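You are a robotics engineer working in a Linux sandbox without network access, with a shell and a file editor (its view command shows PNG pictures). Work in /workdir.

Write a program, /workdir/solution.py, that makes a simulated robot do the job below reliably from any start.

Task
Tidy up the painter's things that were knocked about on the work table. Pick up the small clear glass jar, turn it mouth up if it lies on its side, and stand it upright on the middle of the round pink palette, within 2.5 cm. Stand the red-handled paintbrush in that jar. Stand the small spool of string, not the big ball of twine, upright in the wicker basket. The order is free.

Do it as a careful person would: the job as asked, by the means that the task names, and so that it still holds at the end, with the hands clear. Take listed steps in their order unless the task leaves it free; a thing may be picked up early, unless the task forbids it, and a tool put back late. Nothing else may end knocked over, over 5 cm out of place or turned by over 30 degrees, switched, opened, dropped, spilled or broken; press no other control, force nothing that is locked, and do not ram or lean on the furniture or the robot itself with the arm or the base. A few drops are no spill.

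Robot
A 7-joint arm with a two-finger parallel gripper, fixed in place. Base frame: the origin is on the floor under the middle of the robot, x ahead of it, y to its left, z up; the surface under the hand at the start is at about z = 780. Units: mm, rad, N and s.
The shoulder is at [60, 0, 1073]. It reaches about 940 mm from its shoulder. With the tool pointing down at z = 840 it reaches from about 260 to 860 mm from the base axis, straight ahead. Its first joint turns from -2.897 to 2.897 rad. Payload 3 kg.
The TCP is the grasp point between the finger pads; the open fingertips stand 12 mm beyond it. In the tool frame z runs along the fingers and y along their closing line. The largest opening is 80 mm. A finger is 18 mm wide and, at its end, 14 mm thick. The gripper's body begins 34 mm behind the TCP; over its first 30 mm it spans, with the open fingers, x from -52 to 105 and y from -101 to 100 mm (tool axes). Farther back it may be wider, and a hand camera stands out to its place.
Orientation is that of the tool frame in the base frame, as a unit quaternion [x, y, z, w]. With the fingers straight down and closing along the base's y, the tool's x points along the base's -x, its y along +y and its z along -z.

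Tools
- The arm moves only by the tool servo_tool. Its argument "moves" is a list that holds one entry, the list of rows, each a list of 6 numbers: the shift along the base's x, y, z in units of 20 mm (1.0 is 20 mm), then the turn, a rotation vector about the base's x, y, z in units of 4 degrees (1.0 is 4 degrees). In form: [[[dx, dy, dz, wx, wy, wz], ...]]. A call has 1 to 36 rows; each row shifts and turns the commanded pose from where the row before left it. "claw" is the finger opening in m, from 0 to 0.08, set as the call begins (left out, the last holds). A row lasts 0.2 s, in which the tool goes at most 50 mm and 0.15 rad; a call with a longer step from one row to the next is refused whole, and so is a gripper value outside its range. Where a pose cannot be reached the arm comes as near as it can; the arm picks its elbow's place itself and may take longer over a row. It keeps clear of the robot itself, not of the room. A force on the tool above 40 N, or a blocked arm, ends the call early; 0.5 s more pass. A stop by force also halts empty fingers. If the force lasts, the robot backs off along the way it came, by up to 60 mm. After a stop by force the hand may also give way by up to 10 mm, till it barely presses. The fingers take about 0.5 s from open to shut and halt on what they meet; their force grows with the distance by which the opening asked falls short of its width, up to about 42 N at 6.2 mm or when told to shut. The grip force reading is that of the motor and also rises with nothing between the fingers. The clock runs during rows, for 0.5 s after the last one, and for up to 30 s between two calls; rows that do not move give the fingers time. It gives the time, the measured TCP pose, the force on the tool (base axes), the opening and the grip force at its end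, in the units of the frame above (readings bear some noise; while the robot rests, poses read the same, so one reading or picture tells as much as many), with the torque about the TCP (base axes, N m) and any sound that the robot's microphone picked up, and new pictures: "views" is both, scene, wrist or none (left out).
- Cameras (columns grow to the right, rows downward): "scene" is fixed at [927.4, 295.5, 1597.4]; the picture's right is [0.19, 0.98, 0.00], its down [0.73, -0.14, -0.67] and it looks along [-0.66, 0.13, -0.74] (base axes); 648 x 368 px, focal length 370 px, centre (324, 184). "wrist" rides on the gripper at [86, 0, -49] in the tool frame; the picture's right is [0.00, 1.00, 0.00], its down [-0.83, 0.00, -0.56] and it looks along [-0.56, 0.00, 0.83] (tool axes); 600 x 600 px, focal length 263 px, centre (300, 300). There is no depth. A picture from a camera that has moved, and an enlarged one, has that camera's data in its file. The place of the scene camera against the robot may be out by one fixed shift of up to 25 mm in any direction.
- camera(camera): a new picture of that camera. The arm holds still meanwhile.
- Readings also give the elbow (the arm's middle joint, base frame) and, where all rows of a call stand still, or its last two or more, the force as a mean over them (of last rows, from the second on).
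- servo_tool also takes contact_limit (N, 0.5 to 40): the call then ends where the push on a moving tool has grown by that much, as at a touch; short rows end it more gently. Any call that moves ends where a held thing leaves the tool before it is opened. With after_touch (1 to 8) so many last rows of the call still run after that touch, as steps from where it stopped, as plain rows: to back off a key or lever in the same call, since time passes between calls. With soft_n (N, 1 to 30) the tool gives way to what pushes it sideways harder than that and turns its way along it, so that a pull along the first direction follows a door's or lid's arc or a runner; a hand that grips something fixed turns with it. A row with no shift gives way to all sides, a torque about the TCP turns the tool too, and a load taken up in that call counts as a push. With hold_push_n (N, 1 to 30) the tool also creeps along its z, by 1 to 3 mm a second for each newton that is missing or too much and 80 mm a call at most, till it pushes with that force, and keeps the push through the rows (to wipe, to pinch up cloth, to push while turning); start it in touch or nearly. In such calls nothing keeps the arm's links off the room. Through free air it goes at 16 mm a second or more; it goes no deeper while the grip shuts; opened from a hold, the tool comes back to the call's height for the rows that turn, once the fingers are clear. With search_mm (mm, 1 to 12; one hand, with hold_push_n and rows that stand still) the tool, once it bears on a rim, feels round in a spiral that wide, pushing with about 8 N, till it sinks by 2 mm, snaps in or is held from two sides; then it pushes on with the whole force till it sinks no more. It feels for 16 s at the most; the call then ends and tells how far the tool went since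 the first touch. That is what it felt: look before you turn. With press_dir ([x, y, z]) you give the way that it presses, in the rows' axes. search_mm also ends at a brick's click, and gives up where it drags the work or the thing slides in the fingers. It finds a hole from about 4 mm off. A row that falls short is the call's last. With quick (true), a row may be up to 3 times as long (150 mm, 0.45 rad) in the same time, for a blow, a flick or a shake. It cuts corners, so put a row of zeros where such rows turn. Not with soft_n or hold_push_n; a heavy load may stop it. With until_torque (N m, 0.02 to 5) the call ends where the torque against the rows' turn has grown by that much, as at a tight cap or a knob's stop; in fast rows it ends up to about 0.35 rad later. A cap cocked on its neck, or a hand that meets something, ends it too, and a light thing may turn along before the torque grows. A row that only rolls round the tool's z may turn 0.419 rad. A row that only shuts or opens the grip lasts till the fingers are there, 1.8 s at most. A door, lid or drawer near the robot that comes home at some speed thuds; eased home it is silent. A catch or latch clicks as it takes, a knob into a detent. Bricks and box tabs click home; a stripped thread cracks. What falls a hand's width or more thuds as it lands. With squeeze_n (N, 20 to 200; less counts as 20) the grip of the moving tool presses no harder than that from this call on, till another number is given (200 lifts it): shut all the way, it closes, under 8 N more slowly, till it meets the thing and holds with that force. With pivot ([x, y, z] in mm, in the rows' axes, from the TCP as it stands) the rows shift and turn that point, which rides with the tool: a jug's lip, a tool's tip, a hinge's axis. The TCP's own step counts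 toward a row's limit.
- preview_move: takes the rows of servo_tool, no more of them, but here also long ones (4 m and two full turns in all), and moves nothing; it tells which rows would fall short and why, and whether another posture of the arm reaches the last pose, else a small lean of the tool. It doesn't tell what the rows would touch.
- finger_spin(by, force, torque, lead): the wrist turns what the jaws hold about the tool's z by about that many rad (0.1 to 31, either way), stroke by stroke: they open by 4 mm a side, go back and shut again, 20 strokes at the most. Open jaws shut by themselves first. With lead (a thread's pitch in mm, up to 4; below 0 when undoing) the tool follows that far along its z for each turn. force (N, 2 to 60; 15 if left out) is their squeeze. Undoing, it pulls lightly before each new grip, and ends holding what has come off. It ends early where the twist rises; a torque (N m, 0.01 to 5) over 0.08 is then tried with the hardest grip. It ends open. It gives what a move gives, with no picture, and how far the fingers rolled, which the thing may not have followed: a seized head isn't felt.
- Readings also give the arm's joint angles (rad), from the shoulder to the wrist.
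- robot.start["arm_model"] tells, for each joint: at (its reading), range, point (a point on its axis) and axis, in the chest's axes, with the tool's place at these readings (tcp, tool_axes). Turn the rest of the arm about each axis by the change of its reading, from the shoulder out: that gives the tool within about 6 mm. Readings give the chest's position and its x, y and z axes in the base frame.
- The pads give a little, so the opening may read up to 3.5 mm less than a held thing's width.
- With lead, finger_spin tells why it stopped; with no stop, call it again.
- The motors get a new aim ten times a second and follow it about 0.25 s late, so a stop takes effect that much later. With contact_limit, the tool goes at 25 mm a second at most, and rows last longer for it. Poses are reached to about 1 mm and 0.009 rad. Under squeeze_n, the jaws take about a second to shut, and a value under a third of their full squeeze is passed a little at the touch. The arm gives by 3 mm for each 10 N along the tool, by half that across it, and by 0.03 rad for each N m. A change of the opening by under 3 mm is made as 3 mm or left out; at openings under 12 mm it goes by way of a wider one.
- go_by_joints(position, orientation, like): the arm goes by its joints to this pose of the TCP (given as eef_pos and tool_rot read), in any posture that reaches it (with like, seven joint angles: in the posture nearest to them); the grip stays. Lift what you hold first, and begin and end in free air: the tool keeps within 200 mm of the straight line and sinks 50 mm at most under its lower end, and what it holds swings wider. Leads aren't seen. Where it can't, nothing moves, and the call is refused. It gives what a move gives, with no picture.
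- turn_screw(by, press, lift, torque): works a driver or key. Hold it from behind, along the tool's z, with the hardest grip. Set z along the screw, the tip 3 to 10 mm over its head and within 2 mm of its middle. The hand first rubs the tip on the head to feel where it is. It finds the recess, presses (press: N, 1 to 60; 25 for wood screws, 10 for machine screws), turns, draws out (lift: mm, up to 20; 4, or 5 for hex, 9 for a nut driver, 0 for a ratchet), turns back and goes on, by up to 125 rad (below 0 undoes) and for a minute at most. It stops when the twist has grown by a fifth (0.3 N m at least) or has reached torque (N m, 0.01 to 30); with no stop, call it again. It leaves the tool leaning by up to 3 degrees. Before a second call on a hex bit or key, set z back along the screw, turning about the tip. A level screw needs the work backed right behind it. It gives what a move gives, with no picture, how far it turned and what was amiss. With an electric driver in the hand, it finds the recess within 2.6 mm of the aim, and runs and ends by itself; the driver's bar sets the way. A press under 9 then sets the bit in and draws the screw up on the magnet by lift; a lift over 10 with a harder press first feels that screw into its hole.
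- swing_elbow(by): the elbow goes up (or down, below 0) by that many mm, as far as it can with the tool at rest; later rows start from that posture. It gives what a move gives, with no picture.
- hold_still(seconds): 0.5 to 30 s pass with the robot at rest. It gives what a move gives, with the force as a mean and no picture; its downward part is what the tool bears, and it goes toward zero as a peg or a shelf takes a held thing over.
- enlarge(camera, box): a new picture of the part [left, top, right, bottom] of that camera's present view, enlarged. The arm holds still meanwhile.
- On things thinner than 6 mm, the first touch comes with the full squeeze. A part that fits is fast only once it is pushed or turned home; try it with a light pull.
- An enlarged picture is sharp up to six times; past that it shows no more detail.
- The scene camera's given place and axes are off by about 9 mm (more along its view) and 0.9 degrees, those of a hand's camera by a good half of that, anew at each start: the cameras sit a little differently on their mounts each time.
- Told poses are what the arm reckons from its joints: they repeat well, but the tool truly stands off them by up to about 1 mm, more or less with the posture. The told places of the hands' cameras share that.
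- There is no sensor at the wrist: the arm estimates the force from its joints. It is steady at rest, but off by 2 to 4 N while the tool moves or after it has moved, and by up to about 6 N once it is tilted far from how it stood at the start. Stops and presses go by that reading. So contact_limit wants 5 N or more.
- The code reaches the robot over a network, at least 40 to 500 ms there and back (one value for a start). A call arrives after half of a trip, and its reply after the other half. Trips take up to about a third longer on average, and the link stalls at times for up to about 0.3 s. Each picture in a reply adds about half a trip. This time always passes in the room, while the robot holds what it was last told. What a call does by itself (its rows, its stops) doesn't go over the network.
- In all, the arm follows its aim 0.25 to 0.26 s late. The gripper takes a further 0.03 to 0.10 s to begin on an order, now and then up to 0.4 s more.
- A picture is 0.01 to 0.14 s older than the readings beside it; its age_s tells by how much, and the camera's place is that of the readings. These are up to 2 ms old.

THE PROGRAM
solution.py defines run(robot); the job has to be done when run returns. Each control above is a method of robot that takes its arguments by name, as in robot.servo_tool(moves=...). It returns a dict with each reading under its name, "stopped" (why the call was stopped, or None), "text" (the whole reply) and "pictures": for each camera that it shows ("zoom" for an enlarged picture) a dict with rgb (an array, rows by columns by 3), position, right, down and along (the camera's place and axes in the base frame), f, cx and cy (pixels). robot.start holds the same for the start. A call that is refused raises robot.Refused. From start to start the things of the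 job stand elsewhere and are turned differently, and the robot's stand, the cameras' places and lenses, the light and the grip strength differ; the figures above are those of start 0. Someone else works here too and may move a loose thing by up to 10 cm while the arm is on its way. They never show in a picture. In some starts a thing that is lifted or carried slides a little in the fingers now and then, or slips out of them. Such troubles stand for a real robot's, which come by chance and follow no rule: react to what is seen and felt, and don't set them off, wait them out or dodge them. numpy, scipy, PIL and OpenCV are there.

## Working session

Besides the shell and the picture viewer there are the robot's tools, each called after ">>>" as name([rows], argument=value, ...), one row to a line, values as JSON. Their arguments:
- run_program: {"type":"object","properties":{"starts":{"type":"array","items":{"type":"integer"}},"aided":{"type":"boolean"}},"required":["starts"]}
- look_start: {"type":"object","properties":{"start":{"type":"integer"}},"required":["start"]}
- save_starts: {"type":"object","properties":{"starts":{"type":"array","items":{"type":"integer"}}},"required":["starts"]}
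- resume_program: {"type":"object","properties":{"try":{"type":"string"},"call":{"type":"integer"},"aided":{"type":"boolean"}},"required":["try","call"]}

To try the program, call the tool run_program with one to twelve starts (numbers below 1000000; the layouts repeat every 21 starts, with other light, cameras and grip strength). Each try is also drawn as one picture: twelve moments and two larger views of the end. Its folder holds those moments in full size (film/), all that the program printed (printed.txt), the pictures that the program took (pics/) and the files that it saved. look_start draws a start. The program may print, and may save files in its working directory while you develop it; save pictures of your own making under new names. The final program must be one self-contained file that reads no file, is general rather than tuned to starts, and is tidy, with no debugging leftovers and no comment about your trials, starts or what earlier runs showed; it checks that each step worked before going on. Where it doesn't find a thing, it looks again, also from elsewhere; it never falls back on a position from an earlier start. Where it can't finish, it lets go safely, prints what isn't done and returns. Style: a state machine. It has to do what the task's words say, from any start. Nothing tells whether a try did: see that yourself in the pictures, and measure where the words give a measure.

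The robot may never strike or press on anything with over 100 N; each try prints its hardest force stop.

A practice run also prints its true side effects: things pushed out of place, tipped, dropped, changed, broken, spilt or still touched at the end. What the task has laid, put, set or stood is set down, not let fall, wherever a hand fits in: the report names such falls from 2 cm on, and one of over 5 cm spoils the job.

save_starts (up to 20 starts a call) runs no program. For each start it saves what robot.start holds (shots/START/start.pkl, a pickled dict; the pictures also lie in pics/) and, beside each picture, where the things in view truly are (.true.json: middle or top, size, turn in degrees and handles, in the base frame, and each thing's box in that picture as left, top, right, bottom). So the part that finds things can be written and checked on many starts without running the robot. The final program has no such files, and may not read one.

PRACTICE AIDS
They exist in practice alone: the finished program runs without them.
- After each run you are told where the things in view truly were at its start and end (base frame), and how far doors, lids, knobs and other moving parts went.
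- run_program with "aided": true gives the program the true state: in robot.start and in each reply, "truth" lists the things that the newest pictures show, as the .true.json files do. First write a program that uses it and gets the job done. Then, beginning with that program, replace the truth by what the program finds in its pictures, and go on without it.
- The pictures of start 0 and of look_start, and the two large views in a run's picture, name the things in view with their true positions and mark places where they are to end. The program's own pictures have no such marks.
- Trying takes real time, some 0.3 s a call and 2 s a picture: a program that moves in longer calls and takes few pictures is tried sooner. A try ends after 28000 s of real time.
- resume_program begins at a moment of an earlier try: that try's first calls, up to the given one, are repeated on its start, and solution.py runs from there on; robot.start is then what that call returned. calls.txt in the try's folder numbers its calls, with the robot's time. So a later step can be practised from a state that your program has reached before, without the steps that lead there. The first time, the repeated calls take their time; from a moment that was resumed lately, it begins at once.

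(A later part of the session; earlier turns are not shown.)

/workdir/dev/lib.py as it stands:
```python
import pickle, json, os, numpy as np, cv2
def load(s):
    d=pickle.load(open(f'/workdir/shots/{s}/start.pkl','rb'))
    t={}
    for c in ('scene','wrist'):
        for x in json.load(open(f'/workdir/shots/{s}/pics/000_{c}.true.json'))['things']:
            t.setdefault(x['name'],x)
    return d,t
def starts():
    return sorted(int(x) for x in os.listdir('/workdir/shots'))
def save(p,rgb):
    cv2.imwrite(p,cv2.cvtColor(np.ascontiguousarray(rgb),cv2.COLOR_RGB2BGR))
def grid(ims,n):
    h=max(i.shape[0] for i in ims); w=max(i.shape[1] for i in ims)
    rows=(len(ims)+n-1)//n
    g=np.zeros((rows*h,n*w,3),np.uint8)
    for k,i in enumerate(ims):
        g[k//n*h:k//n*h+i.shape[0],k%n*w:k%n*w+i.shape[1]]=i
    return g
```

View /workdir/dev/sc0.png

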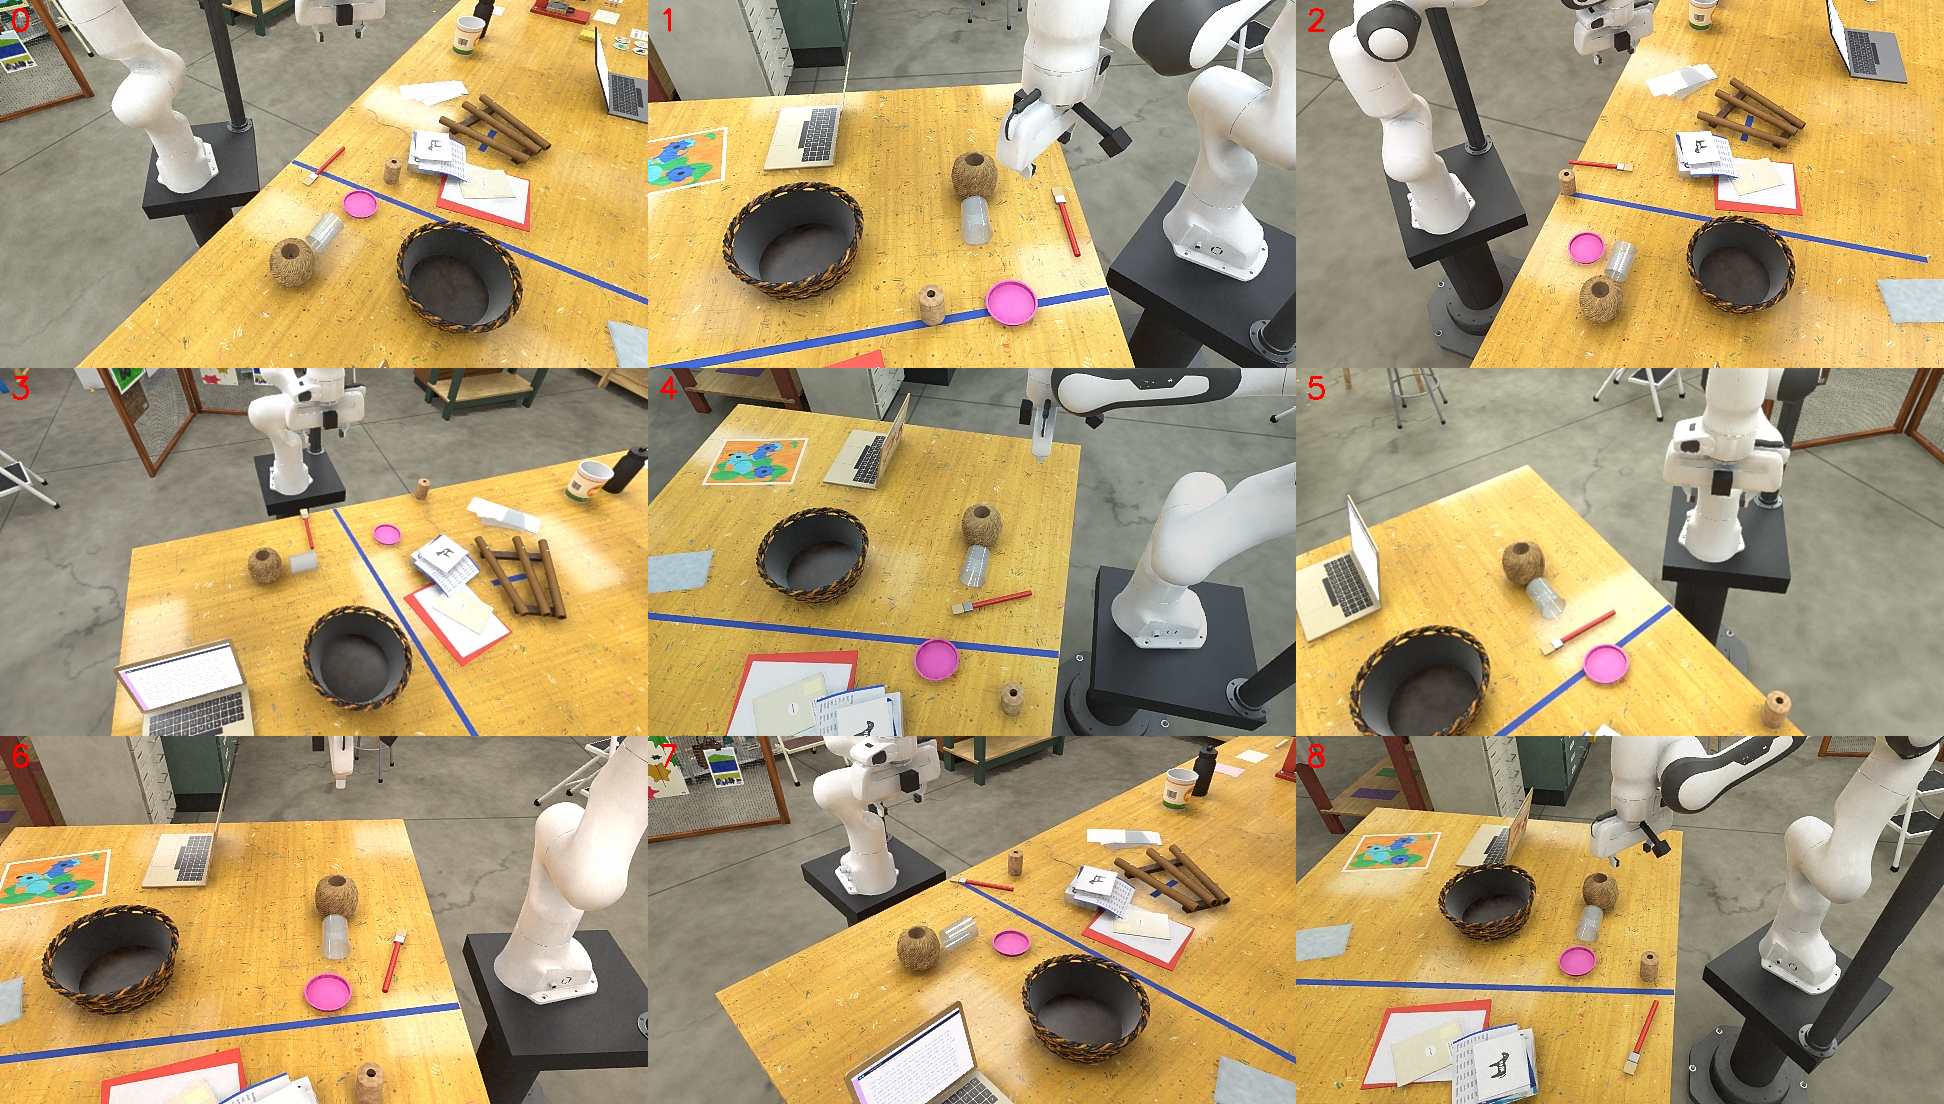

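View /workdir/dev/wr0.png

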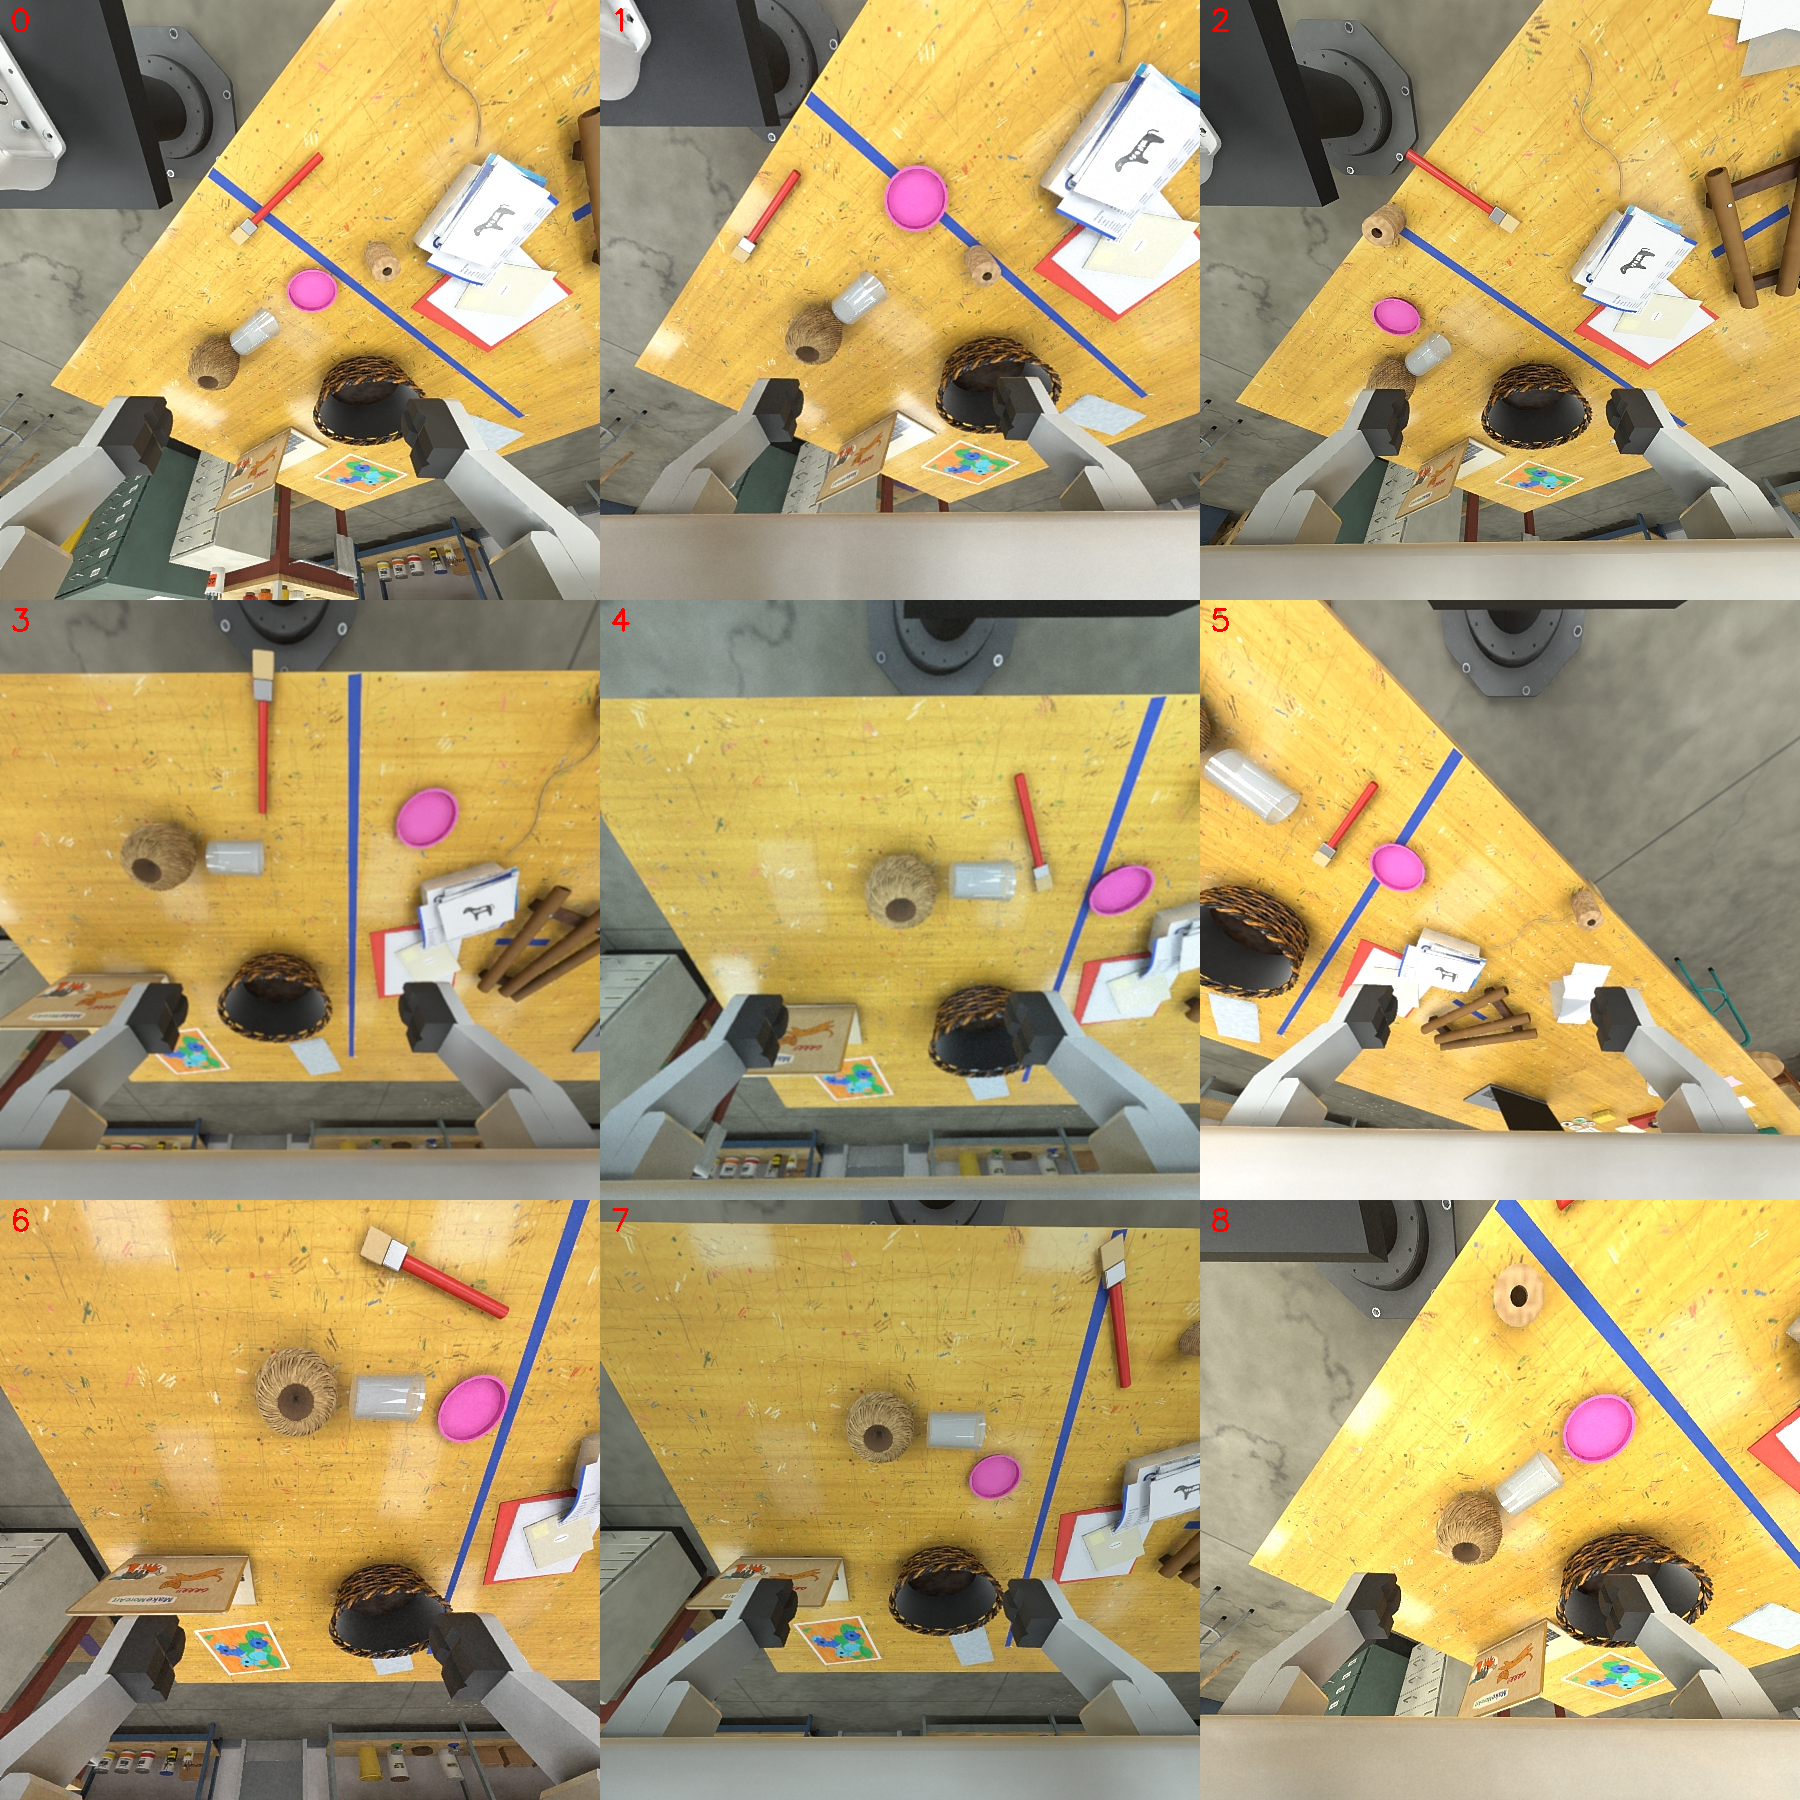

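View /workdir/dev/wr9.png

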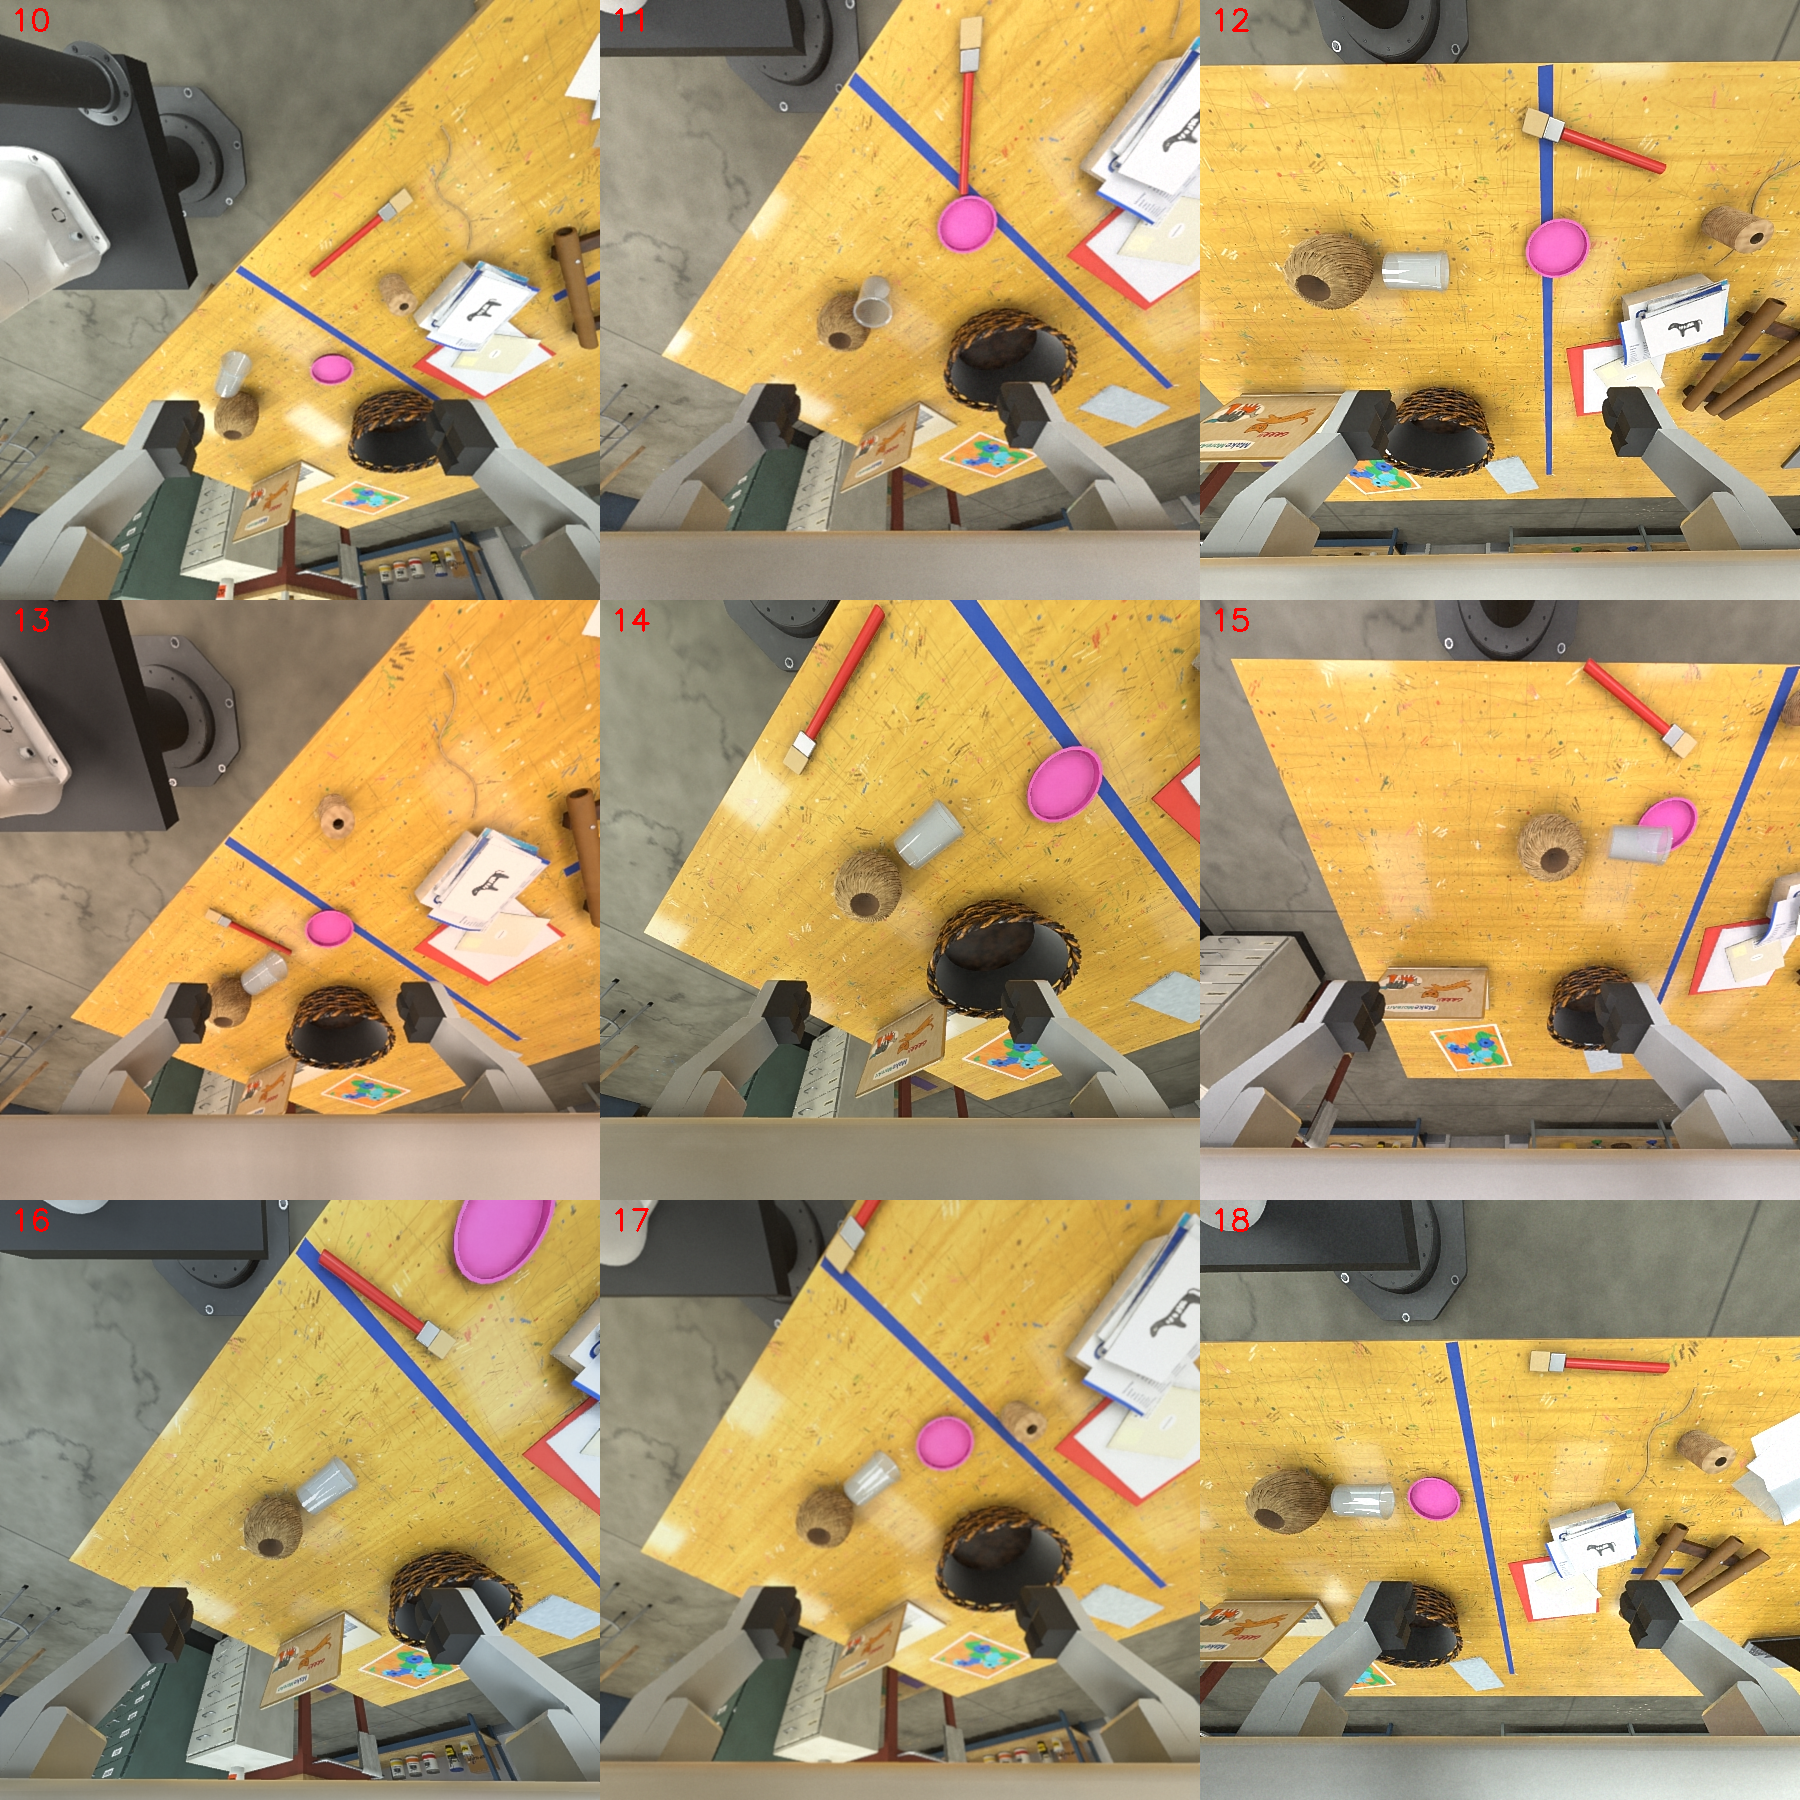

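```bash
cd /workdir; python3 -c "
import sys; sys.path.insert(0,'dev')
from lib import *
from scipy.spatial.transform import Rotation as Ro
np.set_printoptions(precision=2,suppress=True,linewidth=200)
for s in starts():
    d,t=load(s)
    R=Ro.from_quat(d['tool_rot']).as_matrix(); w=d['pictures']['wrist']
    a=R.T@w['along']
    b=t.get('wicker basket',{}).get('top',[0,0,0])
    print(s,R.T@(w['position']-d['eef_pos']),round(np.degrees(np.arctan2(-a[0],a[2])),1),'basket r',int(np.hypot(b[0]-60,b[1])),end=' || ' if s%2==0 else '\n')
"
cat > solution.py <<'E'
import numpy as np, cv2, pickle
from scipy.spatial.transform import Rotation as Ro
def proj(p,X):
    d=np.array(X)-p['position']; z=d@p['along']
    return p['cx']+p['f']*(d@p['right'])/z, p['cy']+p['f']*(d@p['down'])/z
def run(robot):
    s=robot.start; sc=s['pictures']['scene']
    out=[]
    pos=np.array([450,330,1250.])
    d=sc['position']-pos; d/=np.linalg.norm(d)
    # hand seen along tool y
    y=d; z=np.array([0,0,-1.]); z=z-y*(z@y); z/=np.linalg.norm(z); x=np.cross(y,z)
    R1=np.array([x,y,z]).T
    x=-d; y=np.cross(z,x); R2=np.array([x,y,z]).T
    for R in (R1,R2):
        try:
            r=robot.go_by_joints(position=pos.tolist(),orientation=Ro.from_matrix(R).as_quat().tolist())
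        except robot.Refused as e:
            print('refused',e); continue
        print(r['text'])
        u,v=proj(sc,pos-R[:,2]*80)
        r=robot.enlarge(camera='scene',box=[int(u-130),int(max(0,v-110)),int(u+130),int(v+80)])
        print({k:v for k,v in r.items() if k not in('pictures','text')})
        out.append((r,pos,R))
    r=robot.preview_move(moves=[[[10,0,0,0,0,0],[20,0,0,0,0,0],[0,0,-10,0,0,0]]])
    print(r)
    r=robot.servo_tool(moves=[[[1,0,0,0,0,0]]*3],views='both',claw=0.03)
    print(r['text']); print(r.keys())
    out.append((r,pos,R))
    pickle.dump(out,open('hand.pkl','wb'))
E
```

```text
0 [ 86.2    0.67 -49.  ] 34.3 basket r 834 || 1 [ 85.9  -0.6 -49. ] 34.1 basket r 870
2 [ 86.4   -0.33 -49.3 ] 34.3 basket r 849 || 3 [ 86.1    0.67 -49.1 ] 34.2 basket r 851
4 [ 86.6   -0.53 -49.23] 34.3 basket r 810 || 5 [ 86.2  -0.6 -49.2] 34.2 basket r 829
6 [ 86.2    0.87 -49.37] 34.2 basket r 905 || 7 [ 86.7   -0.05 -49.07] 34.3 basket r 835
8 [ 86.    0.5 -49.1] 34.1 basket r 849 || 10 [ 86.5  -0.1 -49.3] 34.2 basket r 844 || 11 [ 86.6  -0.1 -49.3] 34.2 basket r 851
12 [ 86.1    0.87 -49.1 ] 34.2 basket r 874 || 13 [ 84.8    0.76 -47.9 ] 34.2 basket r 806
14 [ 85.9  -0.4 -49.1] 34.2 basket r 831 || 15 [ 86.    0.6 -49.5] 34.2 basket r 896
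16 [ 86.6  -0.3 -49.5] 34.2 basket r 904 || 17 [ 85.5  -0.4 -49.1] 34.2 basket r 816
18 [ 86.4    0.37 -48.9 ] 34.3 basket r 820 || 19 [ 86.3    0.75 -49.03] 34.3 basket r 856
20 [ 86.1   0.3 -49.3] 34.2 basket r 860 || 21 [ 85.3   0.2 -49.2] 34.1 basket r 834
22 [ 85.6   0.4 -49. ] 34.2 basket r 870 || 23 [ 85.5    0.63 -49.2 ] 34.2 basket r 849
24 [ 86.7  -0.4 -49. ] 34.2 basket r 851 || 25 [ 86.5   0.5 -49.1] 34.2 basket r 810
26 [ 85.2   0.4 -49.2] 34.2 basket r 829 || 27 [ 85.9  -0.4 -49.3] 34.2 basket r 905
28 [ 86.1    0.5  -49.37] 34.2 basket r 835 || 29 [ 85.4  -0.2 -49.3] 34.2 basket r 849
31 [ 86.4   -0.6  -48.93] 34.2 basket r 845
32 [ 85.7  -0.8 -49.2] 34.3 basket r 851 || 33 [ 85.5  -0.3 -49. ] 34.2 basket r 874
34 [ 86.4  -0.1 -49.2] 34.2 basket r 806 || 35 [ 85.5  -0.2 -49.1] 34.2 basket r 831
36 [ 86.    0.7 -49.2] 34.2 basket r 896 || 37 [ 86.5   0.  -49.1] 34.2 basket r 904
38 [ 87.1    0.13 -49.03] 34.2 basket r 816 || 39 [ 85.5  -0.3 -48.9] 34.3 basket r 820
```

>>> run_program(starts=[0], aided=true)

```text
start 0: the program ran to its end; ended at 16 s after 6 calls; force stops 0; side effects: none; picture: runs/003_start0/film.png
truly, at the start (base frame, mm): brush jar middle [398.0, 378.0, 811.0], turned -140.0 degrees; round palette middle [308.0, 499.0, 786.0], turned 6.0 degrees; string spool middle [227.0, 614.0, 818.0], turned 28.0 degrees; wicker basket top [594.0, 641.0, 786.0], turned -31.0 degrees; wash brush middle [137.0, 431.0, 786.0], turned -48.0 degrees; wash brush jar top [425.0, 350.0, 810.0], turned -140.0 degrees
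truly, at the end (base frame, mm): brush jar middle [398.0, 378.0, 811.0], turned -140.0 degrees; round palette middle [308.0, 499.0, 786.0], turned 6.0 degrees; string spool middle [227.0, 614.0, 818.0], turned 28.0 degrees; wicker basket top [594.0, 641.0, 786.0], turned -31.0 degrees; wash brush middle [137.0, 431.0, 786.0], turned -48.0 degrees; wash brush jar top [425.0, 350.0, 810.0], turned -140.0 degrees; twine ball middle [478.0, 285.0, 829.0], turned 135.0 degrees
ng spool', 'centre': [227.0, 614.0, 818.0], 'size': [46.0, 46.0, 76.0], 'yaw': 28.0, 'tilt': 0, 'foot_top_z': [780.0, 856.0]}, {'name': 'wicker basket', 'top': [594.0, 641.0, 786.0], 'size': [130.0, 130.0], 'yaw': -31.0}, {'name': 'wash brush', 'centre': [137.0, 431.0, 786.0], 'size': [200.0, 26.0, 12.0], 'yaw': -48.0, 'tilt': 0, 'foot_top_z': [780.0, 792.0]}, {'name': 'wash brush jar', 'top': [425.0, 350.0, 810.0], 'size': [41.0, 41.0], 'yaw': -140.0}, {'name': 'twine ball', 'centre': [478.0, 285.0, 829.0], 'size': [108.0, 108.0, 98.0], 'yaw': 135.0, 'tilt': 0, 'foot_top_z': [780.0, 878.0]}]}
{'stopped': None, 'text': 'would fall short: row 2, 3 (row 2: the arm is stretched; short by 224.0 mm and 0.0 rad; no clear posture reaches the last pose from here)', 'would fall short': 'row 2, 3 (row 2: the arm is stretched; short by 224.0 mm and 0.0 rad; no clear posture reaches the last pose from here)', 'truth': [{'name': 'brush jar', 'centre': [398.0, 378.0, 811.0], 'size': [64.0, 64.0, 85.0], 'yaw': -140.0, 'tilt': 89, 'foot_top_z': [770.0, 853.0]}, {'name': 'round palette', 'centre': [308.0, 499.0, 786.0], 'size': [100.0, 100.0, 12.0], 'yaw': 6.0, 'tilt': 0, 'foot_top_z': [780.0, 792.0]}, {'name': 'string spool', 'centre': [227.0, 614.0, 818.0], 'size': [46.0, 46.0, 76.0], 'yaw': 28.0, 'tilt': 0, 'foot_top_z':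 [780.0, 856.0]}, {'name': 'wicker basket', 'top': [594.0, 641.0, 786.0], 'size': [130.0, 130.0], 'yaw': -31.0}, {'name': 'wash brush', 'centre': [137.0, 431.0, 786.0], 'size': [200.0, 26.0, 12.0], 'yaw': -48.0, 'tilt': 0, 'foot_top_z': [780.0, 792.0]}, {'name': 'wash brush jar', 'top': [425.0, 350.0, 810.0], 'size': [41.0, 41.0], 'yaw': -140.0}, {'name': 'twine ball', 'centre': [478.0, 285.0, 829.0], 'size': [108.0, 108.0, 98.0], 'yaw': 135.0, 'tilt': 0, 'foot_top_z': [780.0, 878.0]}], 'pictures': {}}
clock: 16.0
eef_pos: [510.2, 330.2, 1250.7]
tool_rot: [0.034, 0.951, -0.01, 0.308]
contact_force: [-1.7, 1.3, 0.1]
moment: [-0.11, -0.09, -0.03]
width: 29.4
finger_force: 0.1
joint angles: [-0.298, -0.452, 0.88, 2.086, -0.049, 0.85, 0.714]
elbow: [-8.0, 87.1, 1380.1]
joints allow a turn about the tool's z of: [2.094, -4.538]
chest position: [0.0, 0.2, 1073.1]
chest axes: [[1.0, 0.0, 0.0], [0.0, 1.0, 0.0], [0.0, 0.0, 1.0]]
dict_keys(['stopped', 'text', 'clock', 'eef_pos', 'tool_rot', 'contact_force', 'moment', 'width', 'finger_force', 'joint angles', 'elbow', "joints allow a turn about the tool's z of", 'chest position', 'chest axes', 'truth', 'pictures'])
```

```bash
cd /workdir; ls -R runs/003_start0 | head -40; cat runs/003_start0/calls.txt; cut -c1-300 runs/003_start0/printed.txt | head -40; cat > dev/hand.py <<'E'
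import sys; sys.path.insert(0,'/workdir/dev')
from lib import *
from scipy.spatial.transform import Rotation as Ro
def proj(p,X):
    d=np.array(X)-p['position']; z=d@p['along']
    return int(p['cx']+p['f']*(d@p['right'])/z), int(p['cy']+p['f']*(d@p['down'])/z)
o=pickle.load(open('/workdir/runs/003_start0/hand.pkl','rb'))
ims=[]
for k,(r,pos,R) in enumerate(o[:2]):
    p=r['pictures']['zoom']; im=p['rgb'].copy(); print(im.shape,p['f'])
    R=Ro.from_quat(r['tool_rot']).as_matrix() if 'tool_rot' in r else R
    ax=R[:,0] if k==0 else R[:,1]
    for a in range(-150,151,50):
        cv2.line(im,proj(p,pos+ax*a+R[:,2]*0),proj(p,pos+ax*a-R[:,2]*300),(255,0,0) if a==0 else (0,160,255),1)
    for b in range(0,301,50):
        cv2.line(im,proj(p,pos-ax*150-R[:,2]*b),proj(p,pos+ax*150-R[:,2]*b),(255,0,0) if b==0 else (0,160,255),1)
    ims.append(im)
save('/workdir/dev/t.png',grid(ims,2))
E
python3 dev/hand.py
```

```text
runs/003_start0:
calls.txt
film
film.png
hand.pkl
pics
printed.txt
solution.py

runs/003_start0/film:
00_0s.png
01_0s.png
02_7s.png
03_7s.png
04_7s.png
05_14s.png
06_14s.png
07_16s.png
08_16s.png
09_16s.png
10_16s.png
11_16s.png

runs/003_start0/pics:
000_scene.json
000_scene.png
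000_wrist.json
000_wrist.png
003_zoom.json
003_zoom.png
006_zoom.json
006_zoom.png
008_scene.json
008_scene.png
008_wrist.json
008_wrist.png
1 7.2 s go_by_joints
2 7.5 s enlarge
3 14.0 s go_by_joints
4 14.3 s enlarge
5 14.7 s preview_move
6 16.0 s servo_tool
clock: 7.2
eef_pos: [450.2, 330.2, 1250.4]
tool_rot: [0.697, 0.647, 0.209, 0.227]
contact_force: [-1.3, 1.6, 1.6]
moment: [-0.06, -0.02, -0.23]
width: 80.0
finger_force: 0.0
joint angles: [1.728, -0.524, -0.681, 2.126, -0.942, 1.271, -3.344]
elbow: [127.0, -92.9, 1379.0]
chest position: [0.1, 0.2, 1073.1]
chest axes: [[1.0, 0.0, 0.0], [0.0, 1.0, 0.0], [0.0, 0.0, 1.0]]
{'stopped': None, '2.49 times; it has an f, cx and cy of its own': '', 'truth': [{'name': 'brush jar', 'centre': [398.0, 378.0, 811.0], 'size': [64.0, 64.0, 85.0], 'yaw': -140.0, 'tilt': 89, 'foot_top_z': [770.0, 853.0]}, {'name': 'round palette', 'centre': [308.0, 499.0, 786.0], 'size': [100.0, 100
clock: 14.0
eef_pos: [450.0, 330.2, 1250.1]
tool_rot: [0.034, 0.951, -0.013, 0.308]
contact_force: [-2.3, 2.0, 0.8]
moment: [-0.21, 0.04, -0.14]
width: 80.0
finger_force: 0.0
joint angles: [-0.169, -0.616, 0.805, 2.199, 0.04, 0.899, 0.7]
elbow: [-64.0, 82.1, 1364.0]
chest position: [0.1, 0.1, 1073.1]
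chest axes: [[1.0, 0.0, 0.0], [0.0, 1.0, 0.0001], [0.0, -0.0001, 1.0]]
{'stopped': None, '2.49 times; it has an f, cx and cy of its own': '', 'truth': [{'name': 'brush jar', 'centre': [398.0, 378.0, 811.0], 'size': [64.0, 64.0, 85.0], 'yaw': -140.0, 'tilt': 89, 'foot_top_z': [770.0, 853.0]}, {'name': 'round palette', 'centre': [308.0, 499.0, 786.0], 'size': [100.0, 100
{'stopped': None, 'text': 'would fall short: row 2, 3 (row 2: the arm is stretched; short by 224.0 mm and 0.0 rad; no clear posture reaches the last pose from here)', 'would fall short': 'row 2, 3 (row 2: the arm is stretched; short by 224.0 mm and 0.0 rad; no clear posture reaches the last pose fro
clock: 16.0
eef_pos: [510.2, 330.2, 1250.7]
tool_rot: [0.034, 0.951, -0.01, 0.308]
contact_force: [-1.7, 1.3, 0.1]
moment: [-0.11, -0.09, -0.03]
width: 29.4
finger_force: 0.1
joint angles: [-0.298, -0.452, 0.88, 2.086, -0.049, 0.85, 0.714]
elbow: [-8.0, 87.1, 1380.1]
joints allow a turn about the tool's z of: [2.094, -4.538]
chest position: [0.0, 0.2, 1073.1]
chest axes: [[1.0, 0.0, 0.0], [0.0, 1.0, 0.0], [0.0, 0.0, 1.0]]
dict_keys(['stopped', 'text', 'clock', 'eef_pos', 'tool_rot', 'contact_force', 'moment', 'width', 'finger_force', 'joint angles', 'elbow', "joints allow a turn about the tool's z of", 'chest position', 'chest axes', 'truth', 'pictures'])
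(368, 648, 3) 921.4
(368, 648, 3) 921.4
```

View /workdir/dev/t.png

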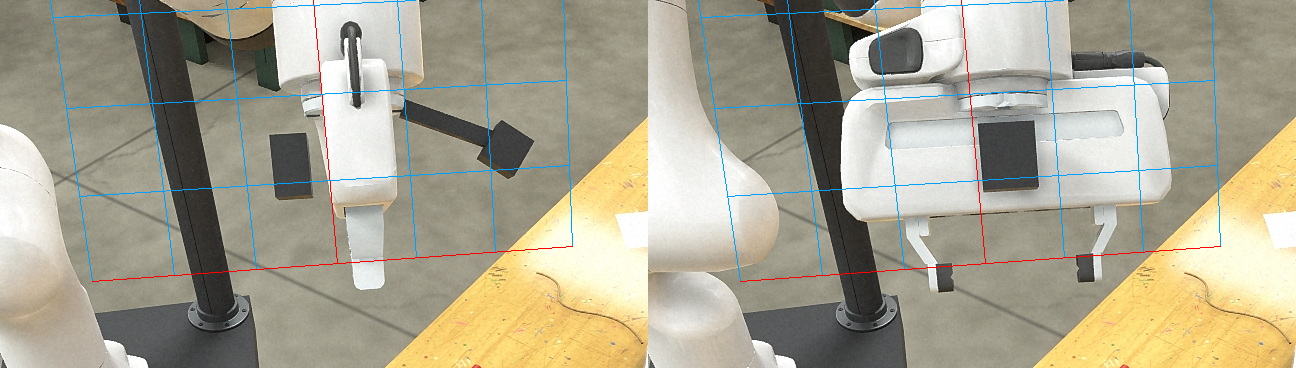

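```bash
cd /workdir
cat > solution.py <<'E'
import numpy as np, cv2, pickle
from scipy.spatial.transform import Rotation as Ro
UP=np.array([0,0,1.])
def axes(h,lean):
    u=np.array([np.cos(h),np.sin(h),0]); l=np.radians(lean)
    z=-(np.sin(l)*u+np.cos(l)*UP); x=np.cos(l)*u-np.sin(l)*UP
    return np.array([x,np.cross(z,x),z]).T
def run(robot):
    st={'r':robot.start}; T={t['name']:t for t in robot.start['truth']}
    out=[('start',robot.start)]
    def move(p,R,tag,views='wrist'):
        r=st['r']; p0=np.array(r['eef_pos']); R0=Ro.from_quat(r['tool_rot'])
        w=(Ro.from_matrix(R)*R0.inv()).as_rotvec(); d=p-p0
        n=int(min(36,max(2,np.ceil(max(np.linalg.norm(d)/35,np.linalg.norm(w)/.12)))))
        row=list(d/n/20)+list(np.degrees(w)/n/4)
        r=robot.servo_tool(moves=[[row]*n+[[0]*6]*(2 if n<35 else 0)],views=views); st['r']=r
        print(tag,r['stopped'],np.round(p-r['eef_pos'],1),r['joint angles'],r['clock'],r['contact_force'])
        out.append((tag,r))
    def look(c,h,lean,tag,views='wrist'):
        R=axes(h,lean); move(np.array(c)-R@[86,0,-49],R,tag,views)
    P=np.array(T['round palette']['centre']); a=np.arctan2(P[1],P[0]-60)
    pol=lambda r,a,z:[60+r*np.cos(a),r*np.sin(a),z]
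    look(pol(430,a-.55,1270),a-.55+np.pi+.5,-12,'s0')
    look(pol(560,a,1260),a+np.pi,-5,'s1','both')
    look(pol(430,a+.55,1270),a+.55+np.pi-.5,-12,'s2')
    look(pol(330,a,1250),a+np.pi,-20,'s3')
    for n,k in (('brush jar','jar'),('wash brush','brush'),('string spool','spool')):
        c=np.array(T[n]['centre']); b=np.arctan2(c[1],c[0]-60); u=np.array([np.cos(b),np.sin(b),0])
        look([c[0],c[1],1040],b+np.pi,-15,k+'0')
        if k=='jar':
            f=np.array(T.get('wash brush jar',{}).get('top',c-u)); m=c-f; m[2]=0; m/=np.linalg.norm(m)
            look(np.array([c[0],c[1],1010])+m*110,b+np.pi,-15,k+'1')
            look(np.array([c[0],c[1],1010])-m*110,b+np.pi,-15,k+'2')
        if k=='spool':
            look(np.array([c[0],c[1],1020])-u*110,b+np.pi,0,k+'1')
    c=np.array(T['wicker basket']['top']); b=np.arctan2(c[1],c[0]-60)
    look(pol(560,b+.2,1200),b+np.pi-.2,5,'b0')
    look(pol(690,b,1130),b+np.pi,10,'b1')
    look(pol(560,b-.15,1200),b+np.pi+.2,5,'b2')
    pickle.dump(out,open('data.pkl','wb'))
E
```

```text
(no output)
```

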